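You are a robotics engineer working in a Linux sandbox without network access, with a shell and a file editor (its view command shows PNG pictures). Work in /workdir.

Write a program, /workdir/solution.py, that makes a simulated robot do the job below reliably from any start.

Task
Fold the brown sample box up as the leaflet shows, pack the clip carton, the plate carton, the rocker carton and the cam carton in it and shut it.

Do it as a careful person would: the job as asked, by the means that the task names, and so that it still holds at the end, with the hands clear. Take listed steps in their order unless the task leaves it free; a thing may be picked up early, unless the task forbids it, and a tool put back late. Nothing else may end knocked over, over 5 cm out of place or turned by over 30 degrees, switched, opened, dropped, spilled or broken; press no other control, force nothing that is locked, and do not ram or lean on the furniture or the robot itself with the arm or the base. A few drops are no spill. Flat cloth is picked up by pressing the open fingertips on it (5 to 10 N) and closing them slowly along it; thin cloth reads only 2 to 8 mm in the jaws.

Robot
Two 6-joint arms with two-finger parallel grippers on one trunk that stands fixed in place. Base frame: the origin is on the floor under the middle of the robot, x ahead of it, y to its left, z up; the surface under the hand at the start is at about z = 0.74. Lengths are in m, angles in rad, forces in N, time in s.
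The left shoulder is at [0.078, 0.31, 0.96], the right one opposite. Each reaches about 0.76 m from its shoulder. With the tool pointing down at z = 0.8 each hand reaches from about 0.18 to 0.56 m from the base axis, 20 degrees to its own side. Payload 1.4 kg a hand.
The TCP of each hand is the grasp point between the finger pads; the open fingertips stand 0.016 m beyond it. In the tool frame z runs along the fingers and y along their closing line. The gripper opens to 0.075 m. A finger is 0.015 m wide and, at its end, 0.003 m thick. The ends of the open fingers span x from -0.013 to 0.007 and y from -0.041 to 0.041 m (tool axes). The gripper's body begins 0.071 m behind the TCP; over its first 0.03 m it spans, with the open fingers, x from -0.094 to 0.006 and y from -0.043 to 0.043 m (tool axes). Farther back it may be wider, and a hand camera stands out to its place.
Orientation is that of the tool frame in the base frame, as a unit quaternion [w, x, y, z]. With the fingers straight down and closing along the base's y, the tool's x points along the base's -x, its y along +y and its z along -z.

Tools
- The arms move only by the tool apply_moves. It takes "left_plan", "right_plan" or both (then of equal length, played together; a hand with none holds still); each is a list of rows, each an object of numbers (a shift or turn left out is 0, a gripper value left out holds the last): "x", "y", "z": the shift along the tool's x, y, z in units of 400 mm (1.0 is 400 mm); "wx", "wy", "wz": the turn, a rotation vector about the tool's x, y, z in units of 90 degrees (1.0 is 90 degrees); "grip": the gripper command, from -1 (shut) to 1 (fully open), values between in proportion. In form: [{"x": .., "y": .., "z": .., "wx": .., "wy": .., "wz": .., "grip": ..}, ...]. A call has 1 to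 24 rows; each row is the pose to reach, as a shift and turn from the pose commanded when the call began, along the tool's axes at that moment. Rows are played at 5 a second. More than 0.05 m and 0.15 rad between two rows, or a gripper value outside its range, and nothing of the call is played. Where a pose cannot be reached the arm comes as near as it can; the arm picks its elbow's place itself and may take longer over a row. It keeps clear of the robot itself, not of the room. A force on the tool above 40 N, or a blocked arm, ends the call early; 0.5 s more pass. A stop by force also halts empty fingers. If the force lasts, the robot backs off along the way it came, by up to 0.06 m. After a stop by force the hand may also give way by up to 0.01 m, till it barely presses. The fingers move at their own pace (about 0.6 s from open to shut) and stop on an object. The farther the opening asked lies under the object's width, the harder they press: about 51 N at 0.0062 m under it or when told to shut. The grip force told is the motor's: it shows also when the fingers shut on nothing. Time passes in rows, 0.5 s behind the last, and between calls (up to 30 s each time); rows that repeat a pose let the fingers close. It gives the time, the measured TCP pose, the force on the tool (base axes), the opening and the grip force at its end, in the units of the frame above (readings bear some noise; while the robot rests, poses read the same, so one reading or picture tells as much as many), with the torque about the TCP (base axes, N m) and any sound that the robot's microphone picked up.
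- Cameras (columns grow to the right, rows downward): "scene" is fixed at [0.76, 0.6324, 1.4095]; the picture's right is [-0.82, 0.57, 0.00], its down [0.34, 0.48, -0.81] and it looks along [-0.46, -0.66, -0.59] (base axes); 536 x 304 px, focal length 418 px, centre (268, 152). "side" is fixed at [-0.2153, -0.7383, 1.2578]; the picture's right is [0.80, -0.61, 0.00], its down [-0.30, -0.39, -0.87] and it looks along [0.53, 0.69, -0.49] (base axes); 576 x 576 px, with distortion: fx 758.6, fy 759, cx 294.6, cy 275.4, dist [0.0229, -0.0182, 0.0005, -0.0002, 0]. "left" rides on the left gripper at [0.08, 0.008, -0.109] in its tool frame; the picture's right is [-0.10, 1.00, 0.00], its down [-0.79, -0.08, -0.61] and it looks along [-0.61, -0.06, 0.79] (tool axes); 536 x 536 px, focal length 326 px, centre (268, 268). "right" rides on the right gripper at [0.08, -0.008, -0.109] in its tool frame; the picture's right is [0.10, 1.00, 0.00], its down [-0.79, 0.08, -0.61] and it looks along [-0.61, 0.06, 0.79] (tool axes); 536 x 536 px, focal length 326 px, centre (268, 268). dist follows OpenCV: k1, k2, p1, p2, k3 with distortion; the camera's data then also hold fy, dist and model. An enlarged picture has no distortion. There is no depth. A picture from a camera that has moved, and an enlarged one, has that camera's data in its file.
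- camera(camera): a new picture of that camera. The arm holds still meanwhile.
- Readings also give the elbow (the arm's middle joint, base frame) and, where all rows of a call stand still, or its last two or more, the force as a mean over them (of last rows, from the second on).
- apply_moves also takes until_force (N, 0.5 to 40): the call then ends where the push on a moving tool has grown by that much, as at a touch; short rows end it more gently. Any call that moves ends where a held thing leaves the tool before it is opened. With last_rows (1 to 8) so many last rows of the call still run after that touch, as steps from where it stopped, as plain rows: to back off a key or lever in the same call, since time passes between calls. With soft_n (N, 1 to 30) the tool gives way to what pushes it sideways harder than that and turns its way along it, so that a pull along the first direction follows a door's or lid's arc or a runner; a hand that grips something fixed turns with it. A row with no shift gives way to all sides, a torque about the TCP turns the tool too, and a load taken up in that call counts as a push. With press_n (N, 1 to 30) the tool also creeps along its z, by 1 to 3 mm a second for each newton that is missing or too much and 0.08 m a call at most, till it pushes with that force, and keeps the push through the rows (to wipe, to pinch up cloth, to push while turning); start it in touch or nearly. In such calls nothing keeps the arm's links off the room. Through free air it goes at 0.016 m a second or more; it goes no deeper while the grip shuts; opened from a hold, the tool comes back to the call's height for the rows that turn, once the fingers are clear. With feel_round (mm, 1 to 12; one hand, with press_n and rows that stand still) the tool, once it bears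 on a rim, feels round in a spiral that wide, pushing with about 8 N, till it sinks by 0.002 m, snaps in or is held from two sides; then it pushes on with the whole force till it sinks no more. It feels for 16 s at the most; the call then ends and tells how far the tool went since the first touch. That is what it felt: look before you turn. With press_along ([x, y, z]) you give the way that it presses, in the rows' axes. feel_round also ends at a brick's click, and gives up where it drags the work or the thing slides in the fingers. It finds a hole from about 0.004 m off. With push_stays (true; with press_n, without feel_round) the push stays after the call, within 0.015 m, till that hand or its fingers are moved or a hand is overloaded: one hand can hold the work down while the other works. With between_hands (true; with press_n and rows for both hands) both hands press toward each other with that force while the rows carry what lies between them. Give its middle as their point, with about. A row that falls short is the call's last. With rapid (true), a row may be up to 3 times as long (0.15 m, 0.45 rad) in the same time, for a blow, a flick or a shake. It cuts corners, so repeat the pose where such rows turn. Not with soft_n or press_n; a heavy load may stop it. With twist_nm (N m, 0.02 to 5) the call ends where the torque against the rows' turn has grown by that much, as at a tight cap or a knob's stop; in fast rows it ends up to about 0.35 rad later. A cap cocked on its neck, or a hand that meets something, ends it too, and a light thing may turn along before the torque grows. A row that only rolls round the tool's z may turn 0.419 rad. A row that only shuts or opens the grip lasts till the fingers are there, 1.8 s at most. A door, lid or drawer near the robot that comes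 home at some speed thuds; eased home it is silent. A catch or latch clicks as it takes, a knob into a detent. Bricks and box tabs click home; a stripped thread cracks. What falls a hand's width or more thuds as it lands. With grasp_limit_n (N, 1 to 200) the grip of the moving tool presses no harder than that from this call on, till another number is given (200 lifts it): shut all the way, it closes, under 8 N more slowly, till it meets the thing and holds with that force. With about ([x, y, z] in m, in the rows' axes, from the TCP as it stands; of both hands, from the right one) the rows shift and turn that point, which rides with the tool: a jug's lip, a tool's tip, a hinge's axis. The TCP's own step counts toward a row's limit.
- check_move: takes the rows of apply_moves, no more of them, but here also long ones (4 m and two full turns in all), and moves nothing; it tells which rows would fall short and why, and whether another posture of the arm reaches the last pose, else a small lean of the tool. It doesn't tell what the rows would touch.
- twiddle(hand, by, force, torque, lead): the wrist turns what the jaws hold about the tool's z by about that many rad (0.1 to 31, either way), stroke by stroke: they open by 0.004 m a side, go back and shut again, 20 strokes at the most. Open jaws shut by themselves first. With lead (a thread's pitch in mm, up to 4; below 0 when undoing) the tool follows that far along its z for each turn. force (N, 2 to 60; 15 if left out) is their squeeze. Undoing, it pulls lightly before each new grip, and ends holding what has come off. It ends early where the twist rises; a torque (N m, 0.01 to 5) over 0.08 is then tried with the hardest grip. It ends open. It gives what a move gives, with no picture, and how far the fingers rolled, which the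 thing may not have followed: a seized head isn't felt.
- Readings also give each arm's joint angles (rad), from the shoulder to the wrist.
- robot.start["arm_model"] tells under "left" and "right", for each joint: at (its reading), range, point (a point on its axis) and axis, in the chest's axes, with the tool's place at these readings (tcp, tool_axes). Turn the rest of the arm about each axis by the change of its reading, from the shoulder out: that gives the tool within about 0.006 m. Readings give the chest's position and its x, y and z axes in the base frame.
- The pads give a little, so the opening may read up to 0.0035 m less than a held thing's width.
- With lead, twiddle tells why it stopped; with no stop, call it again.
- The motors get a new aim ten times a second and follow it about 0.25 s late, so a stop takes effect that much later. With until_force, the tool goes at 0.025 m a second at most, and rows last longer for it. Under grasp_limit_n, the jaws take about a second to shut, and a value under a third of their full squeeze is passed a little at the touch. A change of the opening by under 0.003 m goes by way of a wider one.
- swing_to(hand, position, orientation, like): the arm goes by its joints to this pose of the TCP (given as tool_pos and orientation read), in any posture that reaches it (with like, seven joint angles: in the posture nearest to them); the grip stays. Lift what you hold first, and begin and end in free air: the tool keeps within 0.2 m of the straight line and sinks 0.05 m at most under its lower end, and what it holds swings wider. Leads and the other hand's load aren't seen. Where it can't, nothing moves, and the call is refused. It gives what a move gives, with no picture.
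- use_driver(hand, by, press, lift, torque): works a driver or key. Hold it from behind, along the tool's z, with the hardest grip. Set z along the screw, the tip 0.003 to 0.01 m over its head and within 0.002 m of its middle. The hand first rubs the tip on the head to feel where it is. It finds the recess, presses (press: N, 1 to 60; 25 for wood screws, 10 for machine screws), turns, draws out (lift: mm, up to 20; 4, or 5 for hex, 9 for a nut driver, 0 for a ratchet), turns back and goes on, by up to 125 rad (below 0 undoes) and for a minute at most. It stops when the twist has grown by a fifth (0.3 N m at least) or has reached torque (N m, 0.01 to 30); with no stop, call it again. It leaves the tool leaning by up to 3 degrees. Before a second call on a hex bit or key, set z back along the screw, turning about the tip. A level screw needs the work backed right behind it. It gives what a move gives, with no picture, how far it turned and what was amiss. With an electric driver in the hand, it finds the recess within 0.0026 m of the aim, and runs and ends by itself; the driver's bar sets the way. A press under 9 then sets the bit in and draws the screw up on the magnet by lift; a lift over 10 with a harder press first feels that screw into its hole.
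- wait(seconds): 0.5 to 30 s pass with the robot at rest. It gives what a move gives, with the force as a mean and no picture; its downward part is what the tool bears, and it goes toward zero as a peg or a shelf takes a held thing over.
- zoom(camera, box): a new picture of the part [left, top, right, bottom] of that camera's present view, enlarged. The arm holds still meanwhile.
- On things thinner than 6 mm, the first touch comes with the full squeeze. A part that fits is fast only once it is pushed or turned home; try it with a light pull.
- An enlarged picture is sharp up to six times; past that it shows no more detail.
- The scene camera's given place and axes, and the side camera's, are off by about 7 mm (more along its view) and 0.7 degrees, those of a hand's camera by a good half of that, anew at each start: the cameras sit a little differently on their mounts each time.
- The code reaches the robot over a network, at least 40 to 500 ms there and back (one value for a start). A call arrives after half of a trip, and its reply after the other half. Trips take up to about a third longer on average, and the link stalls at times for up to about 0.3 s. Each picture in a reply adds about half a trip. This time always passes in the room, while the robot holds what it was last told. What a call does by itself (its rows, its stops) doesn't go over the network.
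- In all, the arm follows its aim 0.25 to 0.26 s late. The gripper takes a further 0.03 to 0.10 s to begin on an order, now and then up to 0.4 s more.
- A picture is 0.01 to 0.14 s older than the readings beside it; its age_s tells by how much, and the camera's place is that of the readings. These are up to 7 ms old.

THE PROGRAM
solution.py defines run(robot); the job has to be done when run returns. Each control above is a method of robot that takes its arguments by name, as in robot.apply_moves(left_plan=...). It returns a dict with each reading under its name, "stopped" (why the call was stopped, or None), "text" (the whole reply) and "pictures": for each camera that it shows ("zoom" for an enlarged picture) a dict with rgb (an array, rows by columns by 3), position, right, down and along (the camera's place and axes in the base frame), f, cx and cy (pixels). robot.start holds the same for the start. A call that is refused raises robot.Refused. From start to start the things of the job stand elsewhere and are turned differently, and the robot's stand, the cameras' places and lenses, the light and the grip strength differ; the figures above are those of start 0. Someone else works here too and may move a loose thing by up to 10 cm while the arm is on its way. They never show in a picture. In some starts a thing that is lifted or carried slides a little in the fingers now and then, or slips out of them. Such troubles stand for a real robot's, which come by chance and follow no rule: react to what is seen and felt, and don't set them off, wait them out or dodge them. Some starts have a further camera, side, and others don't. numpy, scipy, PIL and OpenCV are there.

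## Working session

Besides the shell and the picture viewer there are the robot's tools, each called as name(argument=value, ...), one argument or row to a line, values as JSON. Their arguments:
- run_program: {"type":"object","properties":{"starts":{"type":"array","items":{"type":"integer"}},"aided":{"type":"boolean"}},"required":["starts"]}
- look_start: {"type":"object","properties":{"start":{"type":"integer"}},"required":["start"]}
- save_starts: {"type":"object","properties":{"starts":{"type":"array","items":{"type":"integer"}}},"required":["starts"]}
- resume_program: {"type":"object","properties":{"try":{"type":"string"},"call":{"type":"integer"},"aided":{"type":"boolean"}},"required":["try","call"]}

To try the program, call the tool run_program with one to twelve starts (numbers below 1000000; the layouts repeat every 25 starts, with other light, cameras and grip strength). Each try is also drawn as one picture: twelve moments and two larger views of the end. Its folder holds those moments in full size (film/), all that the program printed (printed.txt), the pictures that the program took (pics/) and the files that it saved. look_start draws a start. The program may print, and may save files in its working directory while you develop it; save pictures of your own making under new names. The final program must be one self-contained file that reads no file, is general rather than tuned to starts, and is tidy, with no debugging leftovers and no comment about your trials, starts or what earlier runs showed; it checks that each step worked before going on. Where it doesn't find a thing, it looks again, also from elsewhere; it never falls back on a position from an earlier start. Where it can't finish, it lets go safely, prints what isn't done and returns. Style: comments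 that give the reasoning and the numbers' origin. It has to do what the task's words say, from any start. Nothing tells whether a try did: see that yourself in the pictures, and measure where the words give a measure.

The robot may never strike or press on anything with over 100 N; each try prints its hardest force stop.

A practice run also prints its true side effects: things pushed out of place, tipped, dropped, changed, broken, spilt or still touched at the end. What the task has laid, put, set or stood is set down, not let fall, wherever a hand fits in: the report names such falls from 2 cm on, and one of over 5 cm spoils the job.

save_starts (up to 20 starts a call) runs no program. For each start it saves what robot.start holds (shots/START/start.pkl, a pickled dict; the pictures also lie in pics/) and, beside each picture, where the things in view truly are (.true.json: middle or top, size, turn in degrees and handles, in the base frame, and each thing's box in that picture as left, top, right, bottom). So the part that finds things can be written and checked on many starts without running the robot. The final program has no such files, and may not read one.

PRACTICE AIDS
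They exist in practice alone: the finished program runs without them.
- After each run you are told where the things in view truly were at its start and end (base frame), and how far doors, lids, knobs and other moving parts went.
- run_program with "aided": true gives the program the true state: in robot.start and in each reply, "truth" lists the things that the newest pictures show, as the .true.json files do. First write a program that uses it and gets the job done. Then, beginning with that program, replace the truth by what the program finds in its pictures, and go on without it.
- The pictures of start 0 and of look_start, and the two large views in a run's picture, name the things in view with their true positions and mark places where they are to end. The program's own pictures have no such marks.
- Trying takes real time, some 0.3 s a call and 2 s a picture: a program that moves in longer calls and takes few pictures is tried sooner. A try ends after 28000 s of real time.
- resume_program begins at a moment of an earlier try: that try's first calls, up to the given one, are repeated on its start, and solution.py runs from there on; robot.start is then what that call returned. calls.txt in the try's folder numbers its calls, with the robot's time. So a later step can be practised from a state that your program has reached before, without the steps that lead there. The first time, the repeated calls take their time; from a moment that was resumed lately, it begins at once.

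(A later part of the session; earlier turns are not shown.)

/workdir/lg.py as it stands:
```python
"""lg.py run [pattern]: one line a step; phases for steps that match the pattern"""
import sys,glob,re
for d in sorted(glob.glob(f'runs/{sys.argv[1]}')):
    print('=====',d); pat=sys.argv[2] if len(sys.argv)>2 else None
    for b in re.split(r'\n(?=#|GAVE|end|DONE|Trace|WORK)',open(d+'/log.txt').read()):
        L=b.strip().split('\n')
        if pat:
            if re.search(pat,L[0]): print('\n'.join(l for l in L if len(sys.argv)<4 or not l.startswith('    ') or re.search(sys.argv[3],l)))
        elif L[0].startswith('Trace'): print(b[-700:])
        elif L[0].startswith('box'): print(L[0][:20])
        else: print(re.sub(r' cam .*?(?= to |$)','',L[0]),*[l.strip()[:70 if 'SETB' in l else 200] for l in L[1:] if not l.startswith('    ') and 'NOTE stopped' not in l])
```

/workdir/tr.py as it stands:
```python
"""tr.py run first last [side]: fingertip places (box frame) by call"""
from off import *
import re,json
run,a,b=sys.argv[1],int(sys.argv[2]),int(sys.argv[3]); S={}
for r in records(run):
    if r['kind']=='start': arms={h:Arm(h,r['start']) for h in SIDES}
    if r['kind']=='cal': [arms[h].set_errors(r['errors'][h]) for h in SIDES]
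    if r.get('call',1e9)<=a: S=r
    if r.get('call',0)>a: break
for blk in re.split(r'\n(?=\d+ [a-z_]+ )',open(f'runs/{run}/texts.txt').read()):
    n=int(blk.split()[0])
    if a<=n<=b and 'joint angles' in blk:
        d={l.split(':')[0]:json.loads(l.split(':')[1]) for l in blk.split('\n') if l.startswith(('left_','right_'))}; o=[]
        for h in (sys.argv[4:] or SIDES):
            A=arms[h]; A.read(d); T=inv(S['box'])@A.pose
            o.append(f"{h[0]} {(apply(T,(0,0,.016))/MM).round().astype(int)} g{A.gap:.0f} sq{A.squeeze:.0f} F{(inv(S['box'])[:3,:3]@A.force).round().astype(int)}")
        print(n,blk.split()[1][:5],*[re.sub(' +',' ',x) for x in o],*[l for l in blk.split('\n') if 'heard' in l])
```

```bash
cd /workdir; ls runs | tail -15; wc -l src/*.py; python3 lg.py '078*' 2>&1 | head -60 | cut -c1-220
```

```text
077_start268
077_start271
077_start274
078_start263
078_start267
078_start269
078_start270
078_start272
078_start275
078_start276
078_start277
078_start280
078_start284
078_start285
078_start298
   111 src/00_head.py
   112 src/10_kin.py
   130 src/20_box.py
   208 src/30_rig.py
   207 src/40_plan.py
   600 src/50_steps.py
   369 src/60_sight.py
   153 src/62_track.py
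   244 src/65_scene.py
   469 src/70_job.py
  2603 total
===== runs/078_start263
box 392,-199,3 {clip
#92 Slide box l22 to 420,-210,-40 => 413,-207,-31 {}
#109 Pinch Rside r19 => 413,-205,-31 {Rside: 17}
#127 Pinch Rside r21 => 418,-210,-32 {Rside: 27}
#144 Pinch Rside r29 => 431,-220,-33 {Rside: 36}
#161 Pinch Rside r46 => 431,-217,-33 {Rside: 68}
#178 Pinch Rside r50 => 432,-219,-33 {Rside: 75}
#194 Pinch Rside r50 SETBACK lift stopped in row 6 (Rhand): the force on the tool passed it => 440,-225,-33 {}
#210 Pinch Lside r19 => 440,-228,-33 {Lside: 20}
#225 Pinch Lside r23 => 426,-221,-32 {Lside: 30}
#241 Pinch Lside r20 => 416,-218,-31 {Lside: 55}
#257 Pinch Rside r50 => 415,-215,-31 {Rside: 79}
#273 Pinch Lside r27 => 412,-216,-31 {Lside: 74}
#289 Pinch Lside r29 SETBACK lift stopped in row 6 (Rhand): the force on the tool passed it => 380,-198,-27 {}
#305 Pinch Lside r25 => 377,-196,-27 {Lside: 80}
#322 Carry plate l45 to 495,175,0 => 494,177,-2 {}
#338 Shift box r34 to 400,-120,0 => 401,-126,-1 {}
#354 Ear Lback ear r25 => 401,-124,-1 {Lback ear: 95}
#375 Ear Rback ear r25 => 405,-123,0 {Rback ear: 96}
#394 Ear Lfront ear l34 => 405,-124,1 {Lfront ear: 88}
#416 Ear Rfront ear l27 => 404,-125,1 {Rfront ear: 88}
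#435 Pinch inner wall r37 => 406,-131,1 {wall top: 7}
#453 Pinch inner wall r41 => 406,-144,0 {wall top: 11}
#470 Pinch inner wall r50 => 406,-150,0 {wall top: 14}
#487 Shift box r45 to 400,-180,0 => 398,-178,0 {}
#504 Roll front wall l8 SETBACK raise stopped in row 4 (Lhand): the force on the tool passed i => 398,-178,0 {wall top: 10, inner wall: 3}
#527 Roll front wall l8 SETBACK over the fingers did not get to their place (over) => 398,-180,0 {front wall: 13, wall top: 20, inner wall: 12, Rfront ear: 68} TRUE {wall top: 31, inner wall: 3}
#553 Ear Rfront ear l30 => 399,-180,1 {Rfront ear: 93} TRUE {wall top: 30, inner wall: 3}
#574 Roll front wall l8 NOTE heard: click, click => 394,-179,0 {front wall: 89, wall top: 90, inner wall: 90, Lside: 90, Rside: 89, Rfront ear: 90}
#615 Shift box r44 to 340,-210,20 => 339,-211,19 {}
#631 Pinch Rlid wing r16 SETBACK grip stopped in row 3 (Rhand): the force on the tool passed it => 343,-210,21 {}
#647 Pinch Rlid wing r22 => 342,-210,21 {Rlid wing: 24}
#662 Pinch Rlid wing r27 => 345,-206,24 {Rlid wing: 35}
#677 Pinch Rlid wing r28 => 344,-206,23 {Rlid wing: 71}
#694 Pinch Rlid wing r32 => 344,-207,23 {Rlid wing: 91}
#710 Pinch Llid wing r21 => 343,-206,23 {Llid wing: 23}
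#726 Pinch Llid wing r28 => 338,-205,20 {Llid wing: 37}
#742 Pinch Llid wing r21 => 338,-206,20 {Llid wing: 69}
#759 Pinch Llid wing r25 => 339,-204,20 {Llid wing: 91}
#776 Pinch lid flap r48 => 336,-200,20 {lid flap: 23}
#791 Pinch lid flap r51 => 335,-196,20 {front wall: 92, lid flap: 47}
#806 Pinch lid flap r48 => 336,-196,20 {lid flap: 65}
#823 LiftLid back wall r21 => 333,-195,21 {back wall: 21, Rside: 92}
#845 Carry to 375,-214,21 => 377,-215,21 {}
#870 Carry rocker l38 to 357,-158,21 => 359,-157,21 {}
#896 Carry plate l8 to 320,-233,20 => 315,-228,18 {}
#923 Shift box r44 to 400,-180,20 => 398,-181,20 {}
#948 Carry to 439,-201,20 SETBACK down the fingers did not get to their place (down) => 454,-209,8 {} TRUE {Lback ear: 79}
#976 Carry clip r13 to 369,-171,16 SETBACK grip the box has been moved NOTE Rhand out of reach, approached as far as the arm can: row 8 (row 8: the arm is stretched; short by 0.012 m and 0.0 rad) NOTE Rhand out of reach,
#1027 Carry clip l46 to 368,-172,16 => 366,-170,15 {} TRUE {Lback ear: 79}
#1065 Carry rocker r50 to 424,-153,17 SETBACK down the fingers did not get to their place (down) => 431,-133,26 {} TRUE {Lback ear: 79}
#1095 Carry rocker r49 to 424,-144,20 => 416,-145,22 {} TRUE {Lback ear: 79}
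#1134 Carry to 444,-197,21 => 439,-202,20 {} TRUE {Lback ear: 79}
#1170 Shut lid r17 => 399,-176,19 {back wall: 88, lid: 97, lid flap: 90, Lback ear: 90, Rback ear: 90}
end 2029s real 2720s calls 1234
===== runs/078_start267
box 360,-130,-71 {cl
#84 Carry plate l13 to 510,130,0 => 505,130,0 {}
#100 Slide box r32 to 400,-150,-70 => 395,-148,-70 {}
```

```bash
cd /workdir; cat src/70_job.py
```

```text
# ---------------------------------------------------------------- doing a step

class Mover:
    """Takes the arms through free air."""

    def __init__(self, robot):
        self.rig, self.scene = Rig(robot), Scene()
        self.arms = self.rig.arms
        self.planner = Planner(self.arms, self.scene)

    def swing(self, side, *goals):
        """Take an arm to the first of these postures that it has a clear way to."""
        route = next(filter(None, (self.planner.route(side, goal) for goal in goals)), None)
        if route is None:
            raise Setback(f"no clear way for the {side} arm")
        for q in route:
            self.rig.swing(side, q)

    def make_room(self, side, needed):
        """Take an arm aside if it is near these balls of the other one."""
        if between(self.arms[side].balls[None], needed)[0] < 0.04:
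            rests = self.planner.rests(side)
            room = np.minimum(between(balls(side, rests, FULL_GAP), needed) - 0.03,
                              self.planner.free_room(side, rests, FULL_GAP))
            self.swing(side, *rests[np.argsort(-np.minimum(room, 0.03), kind="stable")[:3]])

    def sweep_of(self, side, frames, keys):
        """The balls of an arm on its way to these keys and at them."""
        q = joints_for(side, np.array([self.arms[side].pose] + [frame @ k.T for frame in frames for k in keys]))
        return balls(side, np.vstack([np.linspace(q[0], q[1], 5)[1:], q[2:]]), FULL_GAP)

    def approach(self, side, frame, first):
        if first.grip < self.arms[side].grip:
            self.rig.set_grip(side, first.grip)
        self.swing(side, self.arms[side].aim(frame, first))
        self.rig.set_grip(side, first.grip)

    def let_go(self, working=None):
        """After a stop: set a carton down, take the force off, open the jaws and lift the low hands and the working one clear."""
        def gently(arm, T, gap, **options):
            with contextlib.suppress(Setback):
                self.rig.play({arm.side: [(T, gap)]}, 12, **options)

        for arm in self.arms.values():
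            if arm.holds_carton:
                gently(arm, pose(p=Z * (TABLE + CARTON[2] * MM - arm.pose[2, 3])) @ arm.command, 0, until_force=8)
        heights = {arm: max(TABLE + 0.125, arm.pose[2, 3] + 0.06) for arm in sorted(self.arms.values(), key=lambda arm: -arm.gap)
                   if arm.pose[2, 3] < TABLE + (0.21 if arm.side == working else 0.1)}
        for arm in heights:
            gently(arm, arm.reading, arm.grip)
        # One arm may bar the other's way up, so each gets several turns.
        for arm, gap in [(arm, FULL_GAP if arm.gap > 6 else 12) for arm in heights] * 3:
            if arm.pose[2, 3] < heights[arm] - 0.025:
                gently(arm, arm.command, gap)
                gently(arm, pose(p=Z * (heights[arm] - arm.pose[2, 3])) @ arm.command, gap)
        for side in SIDES:
            with contextlib.suppress(Setback):
                self.make_room(side, self.arms[OTHER[side]].balls)


class Hands:
    """Both hands at work on one step."""

    FRICTION = 0.45  # of card on this table

    def __init__(self, mover, eyes, step, plan):
        self.mover, self.rig, self.eyes, self.step, self.plan = mover, mover.rig, eyes, step, plan
        self.frame, self.side, self.helper, self.pressing = mover.scene.box, plan.side, OTHER[plan.side], {}
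        self.earlier_clicks, self.begun = self.rig.clicks, False

    @property
    def clicked(self):
        return self.rig.clicks > self.earlier_clicks

    @property
    def carton(self):
        return inv(self.frame) @ self.mover.scene.cartons[self.step.name]

    def perform(self):
        """Do the step. False if a close look has shown that it must be planned anew."""
        side, way = (self.helper, self.plan.helps[0]) if self.plan.helps else (self.side, self.plan.way)
        self.mover.make_room(OTHER[side], self.mover.sweep_of(side, self.frame @ self.step.moves, [k for _, k in outline_of(way)]))
        self.arrive(side, way)
        if self.step.name not in CARTON_COLOURS:
            self.eyes.box_from(self.eyes.picture(side))
        elif not self.eyes.confirm(side, self.step.name):
            return False
        if self.plan.helps:
            self.put_down(side, way)
            self.arrive(self.side, self.plan.way)
        self.begun = True
        self.step.run(self)
        if self.pressing:
            self.mover.make_room(self.side, self.sweep(self.helper, self.pressing[self.helper], "above"))
            self.let_up()
        return True

    def sweep(self, side, way, *phases):
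        return self.mover.sweep_of(side, [self.frame], [k for phase, k in outline_of(way) if phase in phases or not phases])

    def arrive(self, side, way):
        self.mover.approach(side, self.frame, way.phases["above"][0])

    def go(self, phase, pace=25, **options):
        self.rig.go(self.frame, {self.side: self.plan.way.phases[phase]}, pace, **options)

    def revise(self):
        """Make the keys anew, after the step has changed its numbers."""
        self.plan = self.plan._replace(way=self.step.way(*self.plan.way.style)._replace(style=self.plan.way.style))

    def swing(self, phase):
        self.mover.swing(self.side, self.rig.arms[self.side].aim(self.frame, self.plan.way.phases[phase][-1]))

    def expect_gap(self, least, most=FULL_GAP):
        if not least <= self.rig.arms[self.side].gap <= most:
            raise Setback(f"the {self.step.name} is not in the jaws")

    def miss(self, phase, helping=False):
        """By how much (mm) the working hand, or the helping one, misses the last key of a phase."""
        side, way = (self.helper, self.pressing[self.helper]) if helping else (self.side, self.plan.way)
        k = way.phases[phase][-1]
        return (apply(inv(self.frame) @ self.rig.arms[side].pose, k.at) - apply(k.T, k.at)) / MM

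    def expect_at(self, phase, within, helping=False):
        if np.linalg.norm(self.miss(phase, helping)) > within:
            raise Setback(f"the fingers did not get to their place ({phase})")

    def make_up_for(self, phase):
        """From here on, lead the hand sideways by as much as it trails now."""
        self.frame = self.frame @ pose(p=-np.clip(self.miss(phase), -6, 6) * (MM, MM, 0))

    def put_down(self, side, way):
        self.pressing[side], (above,), (down,) = way, *way.phases.values()
        if down.grip < above.grip:
            self.rig.go(self.frame, {side: [above._replace(T=down.T)]}, 15)
            self.rig.go(self.frame, {side: [raised(down, 0)] * 3}, 6, grasp_limit_n=30)
        else:
            self.rig.go(self.frame, {side: [raised(down, 10)]})
        self.rig.go(self.frame, {side: [raised(down, 0), down._replace(force=down.force / 4), down]}, 6)

    def press(self, which):
        """The helping hand takes up one of its parts."""
        self.let_up()
        self.arrive(self.helper, self.plan.helps[which])
        self.put_down(self.helper, self.plan.helps[which])

    def bear_down(self, side, force):
        """A hand goes on from where it is until it pushes down with this force. If the robot stops it first, that is as good."""
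        arm = self.rig.arms[side]
        lead = wind_up(side, arm.q, -np.clip(force - arm.force[2], 0, 14) * Z, arm.reading[:3, 3])
        with contextlib.suppress(Setback):
            self.rig.play({side: [(chain(side, joints_for(side, arm.command) + lead)[2], arm.grip)] * 2}, 7)

    def let_up(self):
        keys = {side: [raised(down, 0), *[above._replace(T=down.T)] * 4, above]
                for side, way in self.pressing.items() for (above,), (down,) in [way.phases.values()]}
        self.pressing = {}
        if keys:
            self.rig.go(self.frame, keys, 15)

    def dismiss(self, *phases):
        """The helping hand lets go and gets out of the way of these phases."""
        self.let_up()
        self.mover.make_room(self.helper, self.sweep(self.side, self.plan.way, *phases))

    def drag(self):
        self.put_down(self.side, self.plan.way)
        self.take_along({side: way.phases["down"][0] for side, way in self.pressing.items()})
        self.let_up()

    def take_along(self, downs):
        """Keep to these keys while their frame makes the step's move.

        The soft arms trail by centimetres, so they are led by the friction to expect and then by what is still missing.
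        """
        def reached(side):
            return apply(inv(self.frame) @ self.rig.arms[side].pose, downs[side].at)

        def along(side, part):
            k = downs[side]
            pull = -self.FRICTION * k.force[2] * unit(goals[side] - starts[side])
            return k._replace(T=pose(p=leads[side]) @ blend(np.eye(4), move, part) @ k.T, force=k.force + pull)

        move, starts = self.step.moves[-1], {side: reached(side) for side in downs}
        goals, leads = {side: apply(move, start) for side, start in starts.items()}, dict.fromkeys(downs, np.zeros(3))
        for parts in (np.linspace(0, 1, 5), [1], [1], [1]):
            self.rig.go(self.frame, {side: [along(side, part) for part in parts] for side in downs}, 8)
            missing = {side: (goals[side] - reached(side)) * (1, 1, 0) for side in downs}
            slipped_off = reached(self.side)[2] < starts[self.side][2] - 0.012
            if slipped_off or not 0.003 < max(map(np.linalg.norm, missing.values())) < 0.05:
                break
            leads = {side: leads[side] + missing[side] for side in downs}
        self.frame = self.frame @ pose(p=-np.mean(list(missing.values()), 0)) @ move
        self.rig.go(self.frame, {side: [k] for side, k in downs.items()}, 10)


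# ---------------------------------------------------------------- where to put things

def effort(box, place):
    """How far it is from one place of the box to another, with a turn counted as the way of the blank's ends."""
    return np.dot(apart(box, place), (1, 0.2))


class Layout:
    """Finds places on the table for the box and the cartons."""

    BOX_PLACES = np.array([on_table(*place) for place in itertools.product(
        np.arange(0.26, 0.61, 0.02), np.arange(-0.3, 0.25, 0.03), range(-70, 31, 10))])[::2]
    CARTON_SPOTS = np.array([(x, y, TABLE) for x in np.arange(0.24, 0.68, 0.015) for y in np.arange(-0.5, 0.5, 0.015)])

    def __init__(self, planner):
        self.planner, self.scene = planner, planner.scene
        self.barred = []  # places that the box would not go to

    def free_places(self):
        """The places at which the box would lie on the table and clear of all that is to stay as it is."""
        def placed(points):
            return points @ np.swapaxes(boxes[:, :3, :3], 1, 2) + boxes[:, None, :3, 3]

        boxes = np.array([box for box in self.BOX_PLACES if all(effort(box, place) > 0.025 for place in self.barred)])
        ground, rim = self.scene.ground, placed(rim_points(np.eye(4), self.scene.folds)[::4])
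        to_robot = np.minimum(block_distance(rim, *BEAM), np.hypot(rim[..., 0], rim[..., 1]) - COLUMN_RADIUS)
        clear = np.minimum(ground.distance(rim), to_robot).min(1) > 0.008
        return boxes[clear & (ground.on_table(placed(np.outer((0.06, 0, -0.13), Y))) > (0.03, 0.05, 0.02)).all(1)]

    def place_for(self, steps):
        """A place for the box at which the first of these steps can be done, and as many as may be after it."""
        def merit(place, room_of):
            total, ease = 0, 1
            for step in steps:
                ease = min(ease, np.interp(room_of(step, place), (0, ROOM_NEEDED, 2 * ROOM_NEEDED, ROOM_WANTED), (0, 0.08, 0.8, 1)))
                total += ease
                if ease < 0.1:
                    break
            return total / (1 + effort(self.scene.box, place))

        def alone(step, place):
            rated = [self.planner.rate(step.choice, side, step, place, [step.folds], step.keeps_off) for side in SIDES]
            return max([-1, *rated[0].room, *rated[1].room])

        # Planning the helping hand is slow, so it is left for the places that the working hand likes.
        steps = steps[:1] + list({step.name: step for step in steps[1:]}.values())
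        places = self.free_places()
        hopes, merits = np.array([merit(place, alone) for place in places]), np.zeros(len(places))
        for i in np.argsort(-hopes):
            if hopes[i] <= 1.1 * merits.max() or np.count_nonzero(merits > 0.7) > 20:
                break
            merits[i] = merit(places[i], lambda step, place: self.planner.plan(step, place).room)
        if not merits.any():
            raise Setback(f"the {steps[0].name} is out of reach wherever the box lies")
        return places[merits.argmax()]

    def planned(self, steps):
        """Those of some steps that can be done, with their plans; the tight ones last."""
        tight = []
        for step in steps:
            plan = self.planner.plan(step, self.scene.box)
            if plan.room > ROOM_NEEDED:
                yield step, plan
            elif plan.room > 0:
                tight.append((step, plan))
        yield from tight

    def slides_toward(self, goal):
        """Slides with their plans that take the box to a goal, or only a part of the way."""
        folds, move = self.scene.folds, inv(self.scene.box) @ goal
        kinds = [Shift] * bool(max(folds["left side"], folds["right side"]) > Shift.STANDING) + [Slide] * (not is_locked(folds))
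        return self.planned(kind(folds, blend(np.eye(4), move, part)) for kind in kinds for part in (1, 0.7, 0.5, 0.35, 0.2))

    def zone(self, step, plan, box):
        """Centres and radii of balls that fill the space which a step takes up just above the table."""
        parts = [(plan.side, plan.way)] + [(OTHER[plan.side], way) for way in plan.helps]
        keys = [(side, stacked([k for _, k in outline_of(way)])) for side, way in parts]
        centres = np.vstack([balls(side, joints_for(side, box @ move @ k.T), k.gap) for side, k in keys for move in step.moves])
        centres, radii = centres.reshape(-1, 3), np.tile(RADII, len(centres))
        if step.name == "box":
            rim = np.vstack([rim_points(box @ blend(*step.moves, part), step.folds)[::3] for part in np.linspace(0.25, 1, 4)])
            centres, radii = np.vstack([centres, rim]), np.r_[radii, np.full(len(rim), 0.008)]
        low = centres[:, 2] - radii < TABLE + 0.03
        return centres[low], radii[low]

    def moves_of(self, name, merit_of):
        """Steps with their plans that take a carton to free spots on the table, the best spots first."""
        scene, spots = self.scene, self.CARTON_SPOTS
        source, others = scene.cartons[name], [(9, 9, 9)] + [T[:3, 3] for other, T in scene.cartons.items() if other != name]
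        here, to_box = inv(scene.box) @ source, distance_to(footprint(scene.panels))

        def grip_room(carton):
            return self.planner.plan(Carry(scene.folds, name, carton, carton), scene.box).room

        def room(points):
            return np.minimum.reduce([scene.ground.on_table(points), scene.ground.clearance(points),
                                      sample(to_box, cells_of(points)), cdist(points, others).min(1) - 0.035])

        def reach(points):
            return np.min([np.linalg.norm((points - base)[..., :2], axis=-1) for base in ARM_BASE.values()], 0)

        spots = spots[room(spots) > 0.045]
        awkward = np.maximum(abs(reach(spots) - 0.35) - 0.1, 0) + 0.1 * np.linalg.norm(spots - source[:3, 3], axis=1)
        merits = merit_of(spots) + np.minimum(room(spots), 0.07) - awkward
        spots = [spots[i] for i in np.argsort(-merits) if np.isfinite(merits[i])]
        spots = spots[:30:3] + spots[30::1 + len(spots) // 30]
        targets = (inv(scene.box) @ on_table(*spot[:2], yaw) for spot in spots for yaw in (0, -45, 45))
        carries = (Carry(scene.folds, name, here, target) for target in targets if grip_room(target) > 2 * ROOM_NEEDED)
        drags = (Drag(scene.folds, name, here, apply(inv(scene.box), spot), scene.box)
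                 for spot in sorted(spots, key=lambda spot: np.linalg.norm(spot - source[:3, 3]) + 3 * max(reach(spot), 0.48))
                 if reach(spot) < reach(source[:3, 3]) - 0.03 and room(np.linspace(source[:3, 3], spot, 12)[3:]).min() > 0.025)
        return self.planned(itertools.chain(carries if grip_room(here) > 0 else (), drags))

    def cleared(self, step, plan):
        """A step with its plan, or first a move for a carton that is in its way; None if there is no room for that."""
        def merit_of(spots):
            room = (cdist(spots[:, :2], centres[:, :2]) - radii).min(1)
            return np.where(room > 0.04, np.minimum(room, 0.12), -np.inf)

        centres, radii = self.zone(step, plan, self.scene.box)
        blocking = [name for name, carton in self.scene.cartons.items()
                    if name not in self.scene.packed and carton_distance(centres, radii, carton).min(initial=1) < 0.003]
        return next((move for name in blocking for move in self.moves_of(name, merit_of)), None) if blocking else (step, plan)

    def tidying(self, name):
        """A move that takes a carton in the box to its slot, if it lies well off that and there is one."""
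        carton, slot = self.scene.packed[name], self.scene.slots[name]
        if abs(wrap(place_of(carton)[2], 180)) > 15 or (abs(carton - slot)[:2, 3] > SLOT_PLAY).any():
            return next(self.planned([Carry(self.scene.folds, name, carton, slot)]), None)

    def packing(self):
        """The next move toward having all the cartons in the box."""
        scene, packed = self.scene, self.scene.packed
        slots = [slot for name, slot in scene.slots.items() if name not in packed]

        def stowing(name, source, box=scene.box):
            steps = [Carry(scene.folds, name, inv(box) @ source, slot) for slot in slots]
            return min(((step, self.planner.plan(step, box)) for step in steps), key=lambda move: move[1].cost)

        def nearness(spots):
            return -np.linalg.norm(spots - scene.box[:3, 3], axis=-1) / 2

        loose = sorted(scene.cartons.keys() - packed.keys(), key=lambda name: -nearness(scene.cartons[name][:3, 3]))
        if not loose:
            raise Setback("not found: " + ", ".join(scene.missing))
        for least in (ROOM_NEEDED, 0):
            for name in loose:
                step, plan = stowing(name, scene.cartons[name])
                if plan.room > least:
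                    return step, plan
            for name in loose:
                for step, plan in itertools.islice(self.moves_of(name, nearness), 25):
                    if isinstance(step, Drag) or stowing(name, scene.box @ step.target)[1].room > 2 * ROOM_NEEDED:
                        return step, plan
        places = sorted(self.free_places(), key=lambda place: effort(scene.box, place))[10::8]
        carton, distance = scene.cartons[loose[0]], lambda place: cdist(rim_points(place, scene.folds), [carton[:3, 3]]).min()
        # Else the box is moved to where the carton can be put in, or at last out of the way that it has to be drawn along.
        for least, place in itertools.product((2 * ROOM_NEEDED, ROOM_NEEDED / 2, None), places):
            if stowing(loose[0], carton, place)[1].room > least if least else distance(place) > distance(scene.box) + 0.08:
                for move in filter(None, itertools.starmap(self.cleared, self.slides_toward(place))):
                    return move
        raise Setback("out of reach: " + ", ".join(loose))


# ---------------------------------------------------------------- the job

class Job:
    MOST_STEPS, MOST_SETBACKS = 130, 6  # about 55 steps are usual

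    def __init__(self, robot):
        self.mover = Mover(robot)
        self.scene, self.planner = self.mover.scene, self.mover.planner
        self.eyes, self.layout = Eyes(self.mover), Layout(self.planner)
        self.place, self.slack, self.tidied, self.has_bearings = None, dict(FLAT), [], False

    def options(self, steps):
        """Ways to get on with the first of these steps: on the spot, or after sliding the box."""
        here = self.planner.plan(steps[0], self.scene.box)
        if here.room > ROOM_NEEDED:
            yield steps[0], here
        if self.place is None or self.planner.plan(steps[0], self.place).room < ROOM_NEEDED:
            self.place = self.layout.place_for(steps)
        if effort(self.scene.box, self.place) > 0.01 or here.room < 0:
            yield from self.layout.slides_toward(self.place)
        if here.room > 0:
            yield steps[0], here

    def choose(self, steps):
        if isinstance(steps[0], Shut):
            for name in self.scene.packed:
                if self.tidied.count(name) < 3 and (move := self.layout.tidying(name)):
                    self.tidied.append(name)
                    return move
            for name in self.scene.missing:
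                self.eyes.search_for(name)
            if len(self.scene.packed) < len(CARTON_COLOURS):
                return self.layout.packing()
        for step, plan in self.options(steps):
            if move := self.layout.cleared(step, plan):
                return move
        raise Setback(f"there is no room to work on the {steps[0].name}")

    def attempt(self, step, plan):
        """Do a step, and see what has come of it."""
        scene, before, hands, done = self.scene, self.scene.box, Hands(self.mover, self.eyes, step, plan), False
        try:
            if not hands.perform():
                return
            done = True
        except Setback as setback:
            print(f"Setback at the {step.name}: {setback}")
            self.mover.let_go(plan.side if hands.begun else None)
        guesses = []
        if step.name in scene.cartons:
            places = [scene.cartons[step.name], scene.box @ step.target]
            scene.cartons[step.name] = places[done]
            self.eyes.look_at_carton(step.name, places[not done], blend(*places, 0.5))
        elif hands.begun:
            guesses.append(numbers_of(scene.box, scene.folds))
            scene.folds.update(step.result)
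            scene.move_box(scene.box @ step.moves[-1])
            if step.sprung:
                # Until a look tells better, the arms keep clear of where the card would have sprung to.
                guesses.append(numbers_of(scene.box, scene.folds))
                scene.folds.update(step.sprung)
        if step.name in PANELS and not self.eyes.alarmed:
            self.slack[step.name] = min(self.slack[step.name] + 1.5 * step.final, 9)
        if not self.eyes.alarmed and (not done or isinstance(step, (Ear, Roll, Shut))):
            self.planner.tried.append((step.name, plan.side, plan.way.style))
        if step.name not in CARTON_COLOURS or step.name in scene.packed or not done:
            self.eyes.look_at_box(guesses, list(step.result) if hands.begun else [])
        if step.name not in CARTON_COLOURS or len(scene.packed) == len(SLOTS) or not done:
            self.eyes.look_inside()
        if step.name not in PANELS:
            # The noise of a look must not reopen a fold that has passed.
            scene.folds.update({name: angle for name, angle in step.folds.items() if abs(angle - scene.folds[name]) < 3})
        if step.name == "box" and done and effort(before, scene.box) < effort(*step.moves) / 4:
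            self.layout.barred.append(before @ step.moves[-1])
            self.place = None

    def work(self):
        if self.has_bearings:
            self.eyes.look_at_box([], loose(self.scene.folds))
        else:
            self.eyes.get_bearings()
            self.has_bearings = True
        for _ in range(self.MOST_STEPS):
            if steps := agenda(self.scene.folds, self.slack):
                self.attempt(*self.choose(steps))

    def finish(self):
        """Take the hands away, and tell what is left undone."""
        self.mover.let_go()
        for side in SIDES:
            with contextlib.suppress(Setback):
                self.mover.swing(side, self.planner.rests(side)[4])
        left = [f"the {name} is not packed" for name in CARTON_COLOURS if name not in self.scene.packed]
        left += dict.fromkeys(f"the {step.name} is not folded home" for step in agenda(self.scene.folds, self.slack))
        print("Not done: " + "; ".join(left) if left else "The box is folded, packed and shut.")


def run(robot):
    job = Job(robot)
    try:
        for _ in range(Job.MOST_SETBACKS):
            try:
                job.work()
                break
            except Setback as setback:
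                print(f"Setback: {setback}")
                job.mover.let_go()
    finally:
        job.finish()
```

```bash
cd /workdir; python3 lg.py '078_start285' 2>&1 | cut -c1-230; awk '/^class Carry/,/^class Drag/' src/50_steps.py
```

```text
===== runs/078_start285
box 292,-85,-47 {cli
#88 Carry rocker l32 to 480,220,0 => 477,221,0 {}
#104 Slide box l26 to 340,-60,-30 => 333,-58,-33 {}
#126 Pinch Rside r13 => 334,-56,-33 {Rside: 11}
#144 Pinch Rside r20 => 336,-54,-33 {Rside: 14}
#163 Pinch Rside r22 => 348,-63,-34 {Rside: 20}
#181 Pinch Rside r34 => 354,-72,-35 {Rside: 25}
#198 Pinch Rside r41 SETBACK lift stopped in row 6 (Rhand): the force on the tool passed it => 369,-86,-35 {Rside: 34}
#216 Pinch Rside r43 => 370,-88,-35 {Rside: 61}
#234 Pinch Rside r51 => 371,-87,-35 {Rside: 74}
#253 Pinch Rside r52 SETBACK lift stopped in row 6 (Rhand): the force on the tool passed it => 388,-103,-39 {}
#272 Pinch Rside r50 => 387,-100,-38 {Rside: 78}
#290 Shift box r33 to 340,-60,-30 => 339,-61,-31 {}
#307 Pinch Lside r44 => 340,-63,-31 {Lside: 18}
#325 Pinch Lside r47 => 324,-55,-29 {Lside: 27}
#342 Pinch Lside r53 => 317,-52,-29 {Lside: 36}
#359 Pinch Lside r46 => 315,-52,-29 {Lside: 71}
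#377 Pinch Lside r35 => 314,-53,-29 {Lside: 80}
#395 Ear Lback ear r10 => 312,-50,-29 {Lback ear: 95, Rside: 75}
#416 Carry clip l24 to 570,310,0 => 568,314,2 {}
#432 Carry rocker l13 to 480,-125,0 => 475,-127,1 {}
#449 Shift box r44 to 420,60,-30 => 419,59,-30 {}
#467 Ear Rback ear r30 => 421,58,-30 {Rside: 78, Rback ear: 94}
#488 Ear Lfront ear l23 => 418,60,-29 {Lfront ear: 90}
#511 Ear Rfront ear l31 => 419,59,-30 {Rfront ear: 90}
#532 Pinch inner wall l50 => 419,59,-30 {wall top: 4}
#550 Pinch inner wall l45 => 415,50,-29 {wall top: 10}
#568 Pinch inner wall l45 => 408,43,-29 {}
#586 Shift box r35 to 360,-60,-40 => 360,-57,-39 {}
#603 Roll front wall l12 NOTE heard: click, click => 359,-60,-40 {front wall: 90, wall top: 90, inner wall: 90, Lside: 90, Lback ear: 92, Rside: 89}
#651 Carry rocker l13 to 510,250,0 SETBACK down the fingers did not get to their place (down) => 478,-126,8 {}
#670 Carry rocker l13 to 510,250,0 SETBACK down the fingers did not get to their place (down) => 473,-125,-177 {}
#689 Carry rocker l13 to 510,250,0 SETBACK down the fingers did not get to their place (down) => 477,-126,180 {}
#708 Carry rocker l13 to 510,250,0 SETBACK down the fingers did not get to their place (down) => 477,-126,-178 {}
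#727 Carry rocker l13 to 510,250,0 SETBACK down the fingers did not get to their place (down) => 477,-124,3 {}
#746 Carry rocker l13 to 510,250,0 SETBACK down the fingers did not get to their place (down) => 477,-127,7 {}
#765 Carry rocker l11 to 510,265,0 SETBACK down the fingers did not get to their place (down) => 478,-127,4 {}
#784 Carry rocker l13 to 510,250,0 SETBACK down the fingers did not get to their place (down) => 478,-126,2 {}
GAVE UP too many (Carry, rocker)
end 1315s real 2013s calls 805
class Carry(Step):
    """Take a carton from one pose to another, both in the box frame."""

    def __init__(self, folds, name, source, target):
        self.source, self.target = source, target
        super().__init__(name, folds, {}, self.ways((0, 90, 180, 270), (0, 180), (-45, -15, 0, 15, 30, 45)))

    def way(self, turn, flip, lean):
        width = CARTON[0 if turn % 180 else 1]

        def at(carton, yaw, gap, grip=None, press=0):
            return key(carton[:3, :3] @ facing(yaw, lean), (0, 0, TIP - 6), apply(carton, 11 * MM * Z) / MM, gap, grip, -press * Z)

        take, put = at(self.source, turn, width, 0), at(self.target, turn + flip, width, 0)
        wide, loose = at(self.source, turn, width + (12 if lies_inside(self.source) else 20)), at(self.target, turn + flip, width + 7)
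        return Way({
            "above": [raised(wide, 70)],
            "down": [wide],
            "grip": [take] * 3,
            "lift": [raised(take, 75)],
            "over": [raised(put, 75)],
            "near": [raised(put, 30)],
            "lower": [raised(put, 8), at(self.target, turn + flip, width, 0, 2)],
            "open": [loose],
            "leave": [raised(loose, 70)],
        }, abs(lean) * 2e-4 + (0.015 if turn % 180 else 0))

    def run(self, hands):
        self.source = hands.carton
        hands.revise()
        hands.go("above")
        hands.go("down", 15)
        hands.expect_at("down", 11)
        hands.go("grip", 6, grasp_limit_n=25)
        hands.go("lift", 15)
        hands.expect_gap(CARTON[1] - 5)
        try:
            hands.swing("over")
            self.set_down(hands)
        except Setback:
            if hands.rig.arms[hands.side].holds_carton:
                hands.frame = hands.mover.scene.box
                hands.swing("lift")
                hands.go("grip", 8)
            raise
        hands.go("open")
        hands.go("leave", 15)

    def set_down(self, hands):
        hands.expect_gap(CARTON[1] - 5)
        if lies_inside(self.target):
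            view, held = hands.eyes.picture(hands.side), inv(hands.plan.way.phases["grip"][0].T) @ self.source
            hands.frame = pose(p=-slip_of(view, self.name, held)) @ hands.eyes.box_from(view)
        try:
            hands.go("near", 12)
            hands.expect_gap(CARTON[1] - 5)
            hands.make_up_for("near")
            hands.go("lower", 8)
            hands.expect_at("lower", 12)
        except Setback:
            hands.go("over", 15)
            raise


class Drag(Step):
```

```bash
cd /workdir; awk '/^#651/,/=>/' runs/078_start285/log.txt | cut -c1-260 | head -40; ls runs/078_start285 | head; python3 tr.py 078_start285 651 660 | cut -c1-220 | head -30
```

```text
#651 Carry rocker l13 cam 128 lean 45>128 x124 | to 510,250,0
    above: err 0,-2,3 gap 75/74 sq 0 F -4,0,0 
    down: err 7,-1,13 gap 75/74 sq 0 F 1,-1,1 
  SETBACK down the fingers did not get to their place (down)
    look 2: [0.0, 0.0] [0.9 0.6 0.1] []
  => 478,-126,8 {} 
calls.txt
film
film.png
log.txt
pics
printed.txt
shots.pkl
solution.py
texts.txt
652 swing r [ -3 -95 233] g4 sq0 F[-1 1 0] l [128 18 74] g75 sq0 F[-7 -1 1]
653 wait r [ -3 -95 233] g4 sq0 F[0 1 0] l [128 17 75] g75 sq0 F[-4 0 0]
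655 apply r [ -3 -95 233] g4 sq0 F[0 1 0] l [136 19 80] g75 sq0 F[-4 0 0]
656 apply r [ -3 -95 233] g4 sq0 F[0 0 0] l [144 19 20] g75 sq0 F[ 1 -1 1]
657 apply r [ -3 -95 233] g4 sq0 F[0 0 0] l [144 20 22] g75 sq0 F[ 0 -1 -1]
658 apply r [ -3 -95 233] g4 sq0 F[0 1 0] l [144 19 21] g75 sq0 F[-2 -1 0]
659 apply r [ -3 -95 233] g4 sq0 F[1 1 1] l [142 18 108] g75 sq0 F[ 7 0 -1]
660 swing r [ 171 -259 202] g4 sq0 F[-3 -1 -2] l [142 18 106] g75 sq0 F[0 0 0]
```

```bash
cd /workdir; cat src/40_plan.py
```

```text
# ---------------------------------------------------------------- planning

BEAM = np.array([[-0.2, -0.45, 0.79], [0.16, 0.45, 0.865]])  # the crossbeam that the arms stand on
COLUMN_RADIUS = 0.085  # of the column under it
ROOM_NEEDED, ROOM_WANTED = 0.006, 0.03
SELF_MARGIN = 0.01  # about what the robot keeps between the commanded poses of its arms
ROOM_PER_RAD = 0.2  # to weigh a joint's room to its limit against a distance

BULK = np.r_[0, 9, 10, 14, 23, 24, FINGERS.stop:len(RADII) - 1]  # the balls that matter between the arms

# One way to do a step: its keys by phase, how much less it is liked (in m of room), and what it was made from.
Way = namedtuple("Way", "phases dislike style", defaults=[()])
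# What the other hand does meanwhile: its choice of ways to press, during which phases, the shapes that the box
# goes through then, and the balls that must not meet the box.
Help = namedtuple("Help", "choice phases shapes keeps_off", defaults=[ALL_BALLS])
Plan = namedtuple("Plan", "cost room side way helps")
NO_PLAN = Plan(np.inf, -1.0, None, None, [])
Rated = namedtuple("Rated", "ways cost room balls aimed")


def outline_of(way):
    """A few keys that stand for the whole motion, each with the name of its phase."""
    return [(phase, keys[i]) for phase, keys in way.phases.items()
            for i in sorted({*range(0, len(keys), min(4, max(len(keys) // 2, 1))), len(keys) - 1})]


class Choice:
    """Ways to do the same thing, with the keys that outline them in one array."""

    def __init__(self, ways):
        self.ways, self.dislike = ways, np.array([way.dislike for way in ways])
        self.keys = stacked([stacked([k for _, k in outline_of(way)]) for way in ways])


def between(a, b):
    """The least distance between two arms, for each row of poses of the first against all poses of the second."""
    a, b, radii = a[..., BULK, :], b[..., BULK, :].reshape(-1, 3), RADII[BULK]
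    d = (cdist(a.reshape(-1, 3), b) - np.tile(radii, len(b) // len(radii))).min(1)
    return (d.reshape(a.shape[:-1]) - radii).reshape(len(a), -1).min(1)


def tightness(room):
    return np.maximum(ROOM_WANTED - room, 0) ** 2 / ROOM_WANTED + (room < ROOM_NEEDED) * 0.2


def pressing(R, point, place, press, dislike, coming_from=None):
    """The way to press down with the fingertips. The jaws stay ajar, or they would count as gripping.

    A fingertip that leans by about 48 degrees has no hold on card, so no way uses that lean.
    """
    down = key(R, point, place, 4, force=-press * Z)
    coming_from = Z / 2 - R[:, 2] if coming_from is None else coming_from
    above = down._replace(T=pose(p=coming_from * (65 - place[2] * 2 / 3) * MM) @ down.T, force=np.zeros(3))
    return Way({"above": [above], "down": [down]}, dislike)


@functools.lru_cache
def pins(spots, press, leans=(18, 32, 43)):
    """Ways to pin the blank at one of these spots, the first ones best. A pin withstands nearly half its press sideways."""
    ways = []
    for camera_side in range(0, 360, 45):
        for lean, toward in [(0, 0), *itertools.product(leans, range(0, 360, 30))]:
            R = facing(camera_side, lean, toward)
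            ways += [pressing(R, lowest_corner(R, 4), spot, press, lean * 1e-4 + i * 0.003) for i, spot in enumerate(spots)]
    return Choice(ways)


class Planner:
    """Chooses among ways by the room that they leave to the joints' limits and to all that is in the way."""

    def __init__(self, arms, scene):
        self.arms, self.scene = arms, scene
        self.tried = []  # a step that has to be repeated is done in another way than before, if a good one is left

    def static_room(self, side, centres):
        hand, r = centres[..., :-5, :], RADII[:-5]
        own = np.linalg.norm(hand[..., None, :] - centres[..., None, -2:, :], axis=-1).min(-1) - RADII[-1]
        stand = block_distance(hand, ARM_BASE[side] - 0.1 * Z, ARM_BASE[side] + 0.02 * Z) - 0.065
        room = np.minimum.reduce([own, stand, block_distance(hand, *BEAM), self.scene.ground.distance(hand)]) - r
        return np.minimum(room.min(-1), (hand[..., 2] - r - TABLE - 0.01)[..., BEHIND_FINGERS].min(-1))

    def rate(self, choice, side, step, box, shapes, part):
        """Those ways that one hand can take. Only this part of its balls has to keep off the box."""
        arm, frames = self.arms[side], box @ step.moves
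        T = frames[:, None] @ choice.keys.T[:, None]  # by way, frame and key
        q = joints_for(side, T)
        limits = joint_room(q - arm.errors[0])
        fit = np.flatnonzero(limits.min((1, 2)) > 0)
        if not len(fit):
            return Rated([], [], [], [], [])
        T, keys = T[fit], Key(*(field[fit] for field in choice.keys))
        aims, gaps = np.stack([arm.aim(frame, keys) for frame in frames], 1), keys.gap[:, None]
        centres, aimed = balls(side, q[fit], gaps), balls(side, aims, gaps)
        boxes = frames if step.name == "box" else [box] * len(frames)
        local = np.stack([apply(inv(B), centres[:, i, :, part]) for i, B in enumerate(boxes)], 1)
        tips = centres[..., (0, len(FINGER_BALLS)), :]
        rooms = [ROOM_PER_RAD * np.minimum(limits[fit], joint_room(aims)),
                 self.static_room(side, centres),
                 # The robot holds back from itself by the commanded pose, so that one needs room too.
                 block_distance(aimed, *BEAM) - RADII - 0.005,
                 # An arm that is aimed too far from where it stands counts as blocked.
                 0.05 + 0.004 * np.linalg.norm(keys.force, axis=-1).max(1)[:, None, None]
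                 - np.linalg.norm((chain(side, aims)[2] - T)[..., :3, 3], axis=-1),
                 3 * (np.min([box_distance(local, folds) for folds in shapes], 0) - RADII[part]),  # the box's place is known best
                 np.where(tips[..., 2] < TABLE + 0.012, self.scene.ground.on_table(tips) - 0.005, 1)]
        rooms = np.array([room.reshape(len(fit), -1).min(1) for room in rooms])
        repeats = [self.tried.count((step.name, side, choice.ways[i].style)) for i in fit]
        cost = tightness(rooms).sum(0) + choice.dislike[fit] + 0.006 * np.array(repeats)
        for name, carton in self.scene.cartons.items():
            if name != step.name:
                cost += np.clip(0.006 - carton_distance(centres, RADII, carton).min((1, 2, 3)), 0, 0.015)
        order = [i for i in np.argsort(cost) if rooms[:, i].min() > 0]
        return Rated([choice.ways[i] for i in fit[order]], cost[order], rooms.min(0)[order], centres[order], aimed[order])

    def card_clears(self, step, box):
        """Whether the panels that a step raises get past the beam, which the flat blank may lie under."""
        points = [np.vstack(folded(box, folds)) for h in step.helps for folds in h.shapes[1:]]
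        return all(block_distance(own, *BEAM).min() > 0.012 for own in points)

    def plan(self, step, box):
        """The best way to do a step if the box lies so, with the other hand's part in it."""
        best = NO_PLAN
        for side in SIDES if self.card_clears(step, box) else ():
            own = self.rate(step.choice, side, step, box, [step.folds], step.keeps_off)
            helpers = [self.rate(h.choice, OTHER[side], step, box, h.shapes, h.keeps_off) for h in step.helps if own.ways]
            if not all(rated.ways for rated in helpers):
                continue
            for way, cost, room, centres, aimed in zip(*own):
                if cost + sum(rated.cost[0] for rated in helpers) > best.cost - 0.001:
                    break
                chosen = []
                for h, rated in zip(step.helps, helpers):
                    meanwhile = [h.phases is None or phase in h.phases for phase, _ in outline_of(way)]
                    keys = slice(None if h.phases else -1, None)  # it may come or go in the middle of the step
                    gaps = np.min([between(theirs[:, i, keys], c[meanwhile]) - margin
                                   for ours, theirs, margin in ((centres, rated.balls, 0.003), (aimed, rated.aimed, SELF_MARGIN))
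                                   for i, c in enumerate(ours)], 0)
                    i = np.argmin(rated.cost + tightness(gaps))
                    cost, room = cost + rated.cost[i] + tightness(gaps[i]), min(room, rated.room[i], gaps[i])
                    chosen.append(rated.ways[i])
                if room > 0 and cost < best.cost:
                    best = Plan(cost, room, side, way, chosen)
        return best

    def free_room(self, side, q, gap, alone=False):
        """The room of an arm that is to touch nothing; alone, if the other arm will make way."""
        centres = balls(side, q, gap)
        box = box_distance(apply(inv(self.scene.box), centres), self.scene.folds) - RADII
        above = (centres[..., 2] - RADII).min(-1) - TABLE - 0.03
        room = np.minimum.reduce([self.static_room(side, centres), box.min(-1), above])
        return room if alone else np.minimum(room, between(centres, self.arms[OTHER[side]].balls))

    def rests(self, side):
        """Postures high above the table, from the middle to the arm's own side."""
        s = 1 if side == "left" else -1
        poses = [pose(facing(180 + s * turn, lean), ARM_BASE[side] + reach * heading(s * turn) + height * Z)
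                 for turn in (-35, -10, 15, 38, 60) for reach, height, lean in ((0.27, 0.0, 8), (0.36, 0.08, 25))]
        return joints_for(side, np.array(poses))

    def route(self, side, goal):
        """Postures to swing through to a goal: straight if that is clear, else by way of higher ones."""
        arm = self.arms[side]
        start = arm.q

        def shifted(q, shift):
            return joints_for(side, pose(p=shift) @ chain(side, q)[2])

        def postures(*stops):
            return np.vstack([stops[0]] + [np.linspace(a, b, 3 + int(np.abs(b - a).max() / 0.1)) for a, b in zip(stops, stops[1:])])

        def room(*stops):
            return self.free_room(side, postures(*stops), arm.gap).min()

        def is_clear(stops, growth):
            """Only near its ends may a route be as tight as they are: the room asked for grows with the distance from them."""
            q = postures(*stops)
            rooms, places = self.free_room(side, q, arm.gap), chain(side, q)[2][:, :3, 3]
            asked = (rooms[[0, -1]] - 0.003 + growth * cdist(places, places[[0, -1]])).min(1)
            return all(joint_room(q) > 0.02 for q in stops[1:-1]) and (rooms >= np.minimum(asked, 0.015 + growth / 5)).all()

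        def way_out(q):
            """Short straight moves from a tight place toward more room."""
            stops = [q]
            while len(stops) < 4 and room(stops[-1]) < 0.03:
                tries = [shifted(stops[-1], 0.04 * unit(v)) for v in itertools.product((-1, 0, 1), (-1, 0, 1), (0.3, 1.5))]
                tries = [q for q in tries if joint_room(q) > 0.02 and room(stops[-1], q) > room(stops[-1]) - 0.001]
                if not tries:
                    break
                stops.append(max(tries, key=room))
            return stops

        for ends, growth in ((lambda q: [q], 0.1), (way_out, 0.1), (way_out, 0)):
            out, back = ends(start), ends(goal)[::-1]
            a, b = out[-1], back[0]
            middles = [[]]
            for height in (0.05, 0.1, 0.16):
                middles += [[shifted((a + b) / 2, height * Z)], [shifted(a, height * Z), shifted(b, height * Z)]]
            for rest in sorted(self.rests(side), key=lambda q: abs(2 * q[0] - a[0] - b[0])):
                middles += [[rest], [np.r_[rest[:5], a[5]], np.r_[rest[:5], b[5]]]]
            if not growth:
                middles += [[q] for q in np.random.default_rng(0).normal((a + b) / 2, 0.5, (150, 6)) if joint_room(q) > 0.02]
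            for middle in middles:
                if is_clear([a, *middle, b], growth):
                    return out[1:] + middle + back
        return None
```

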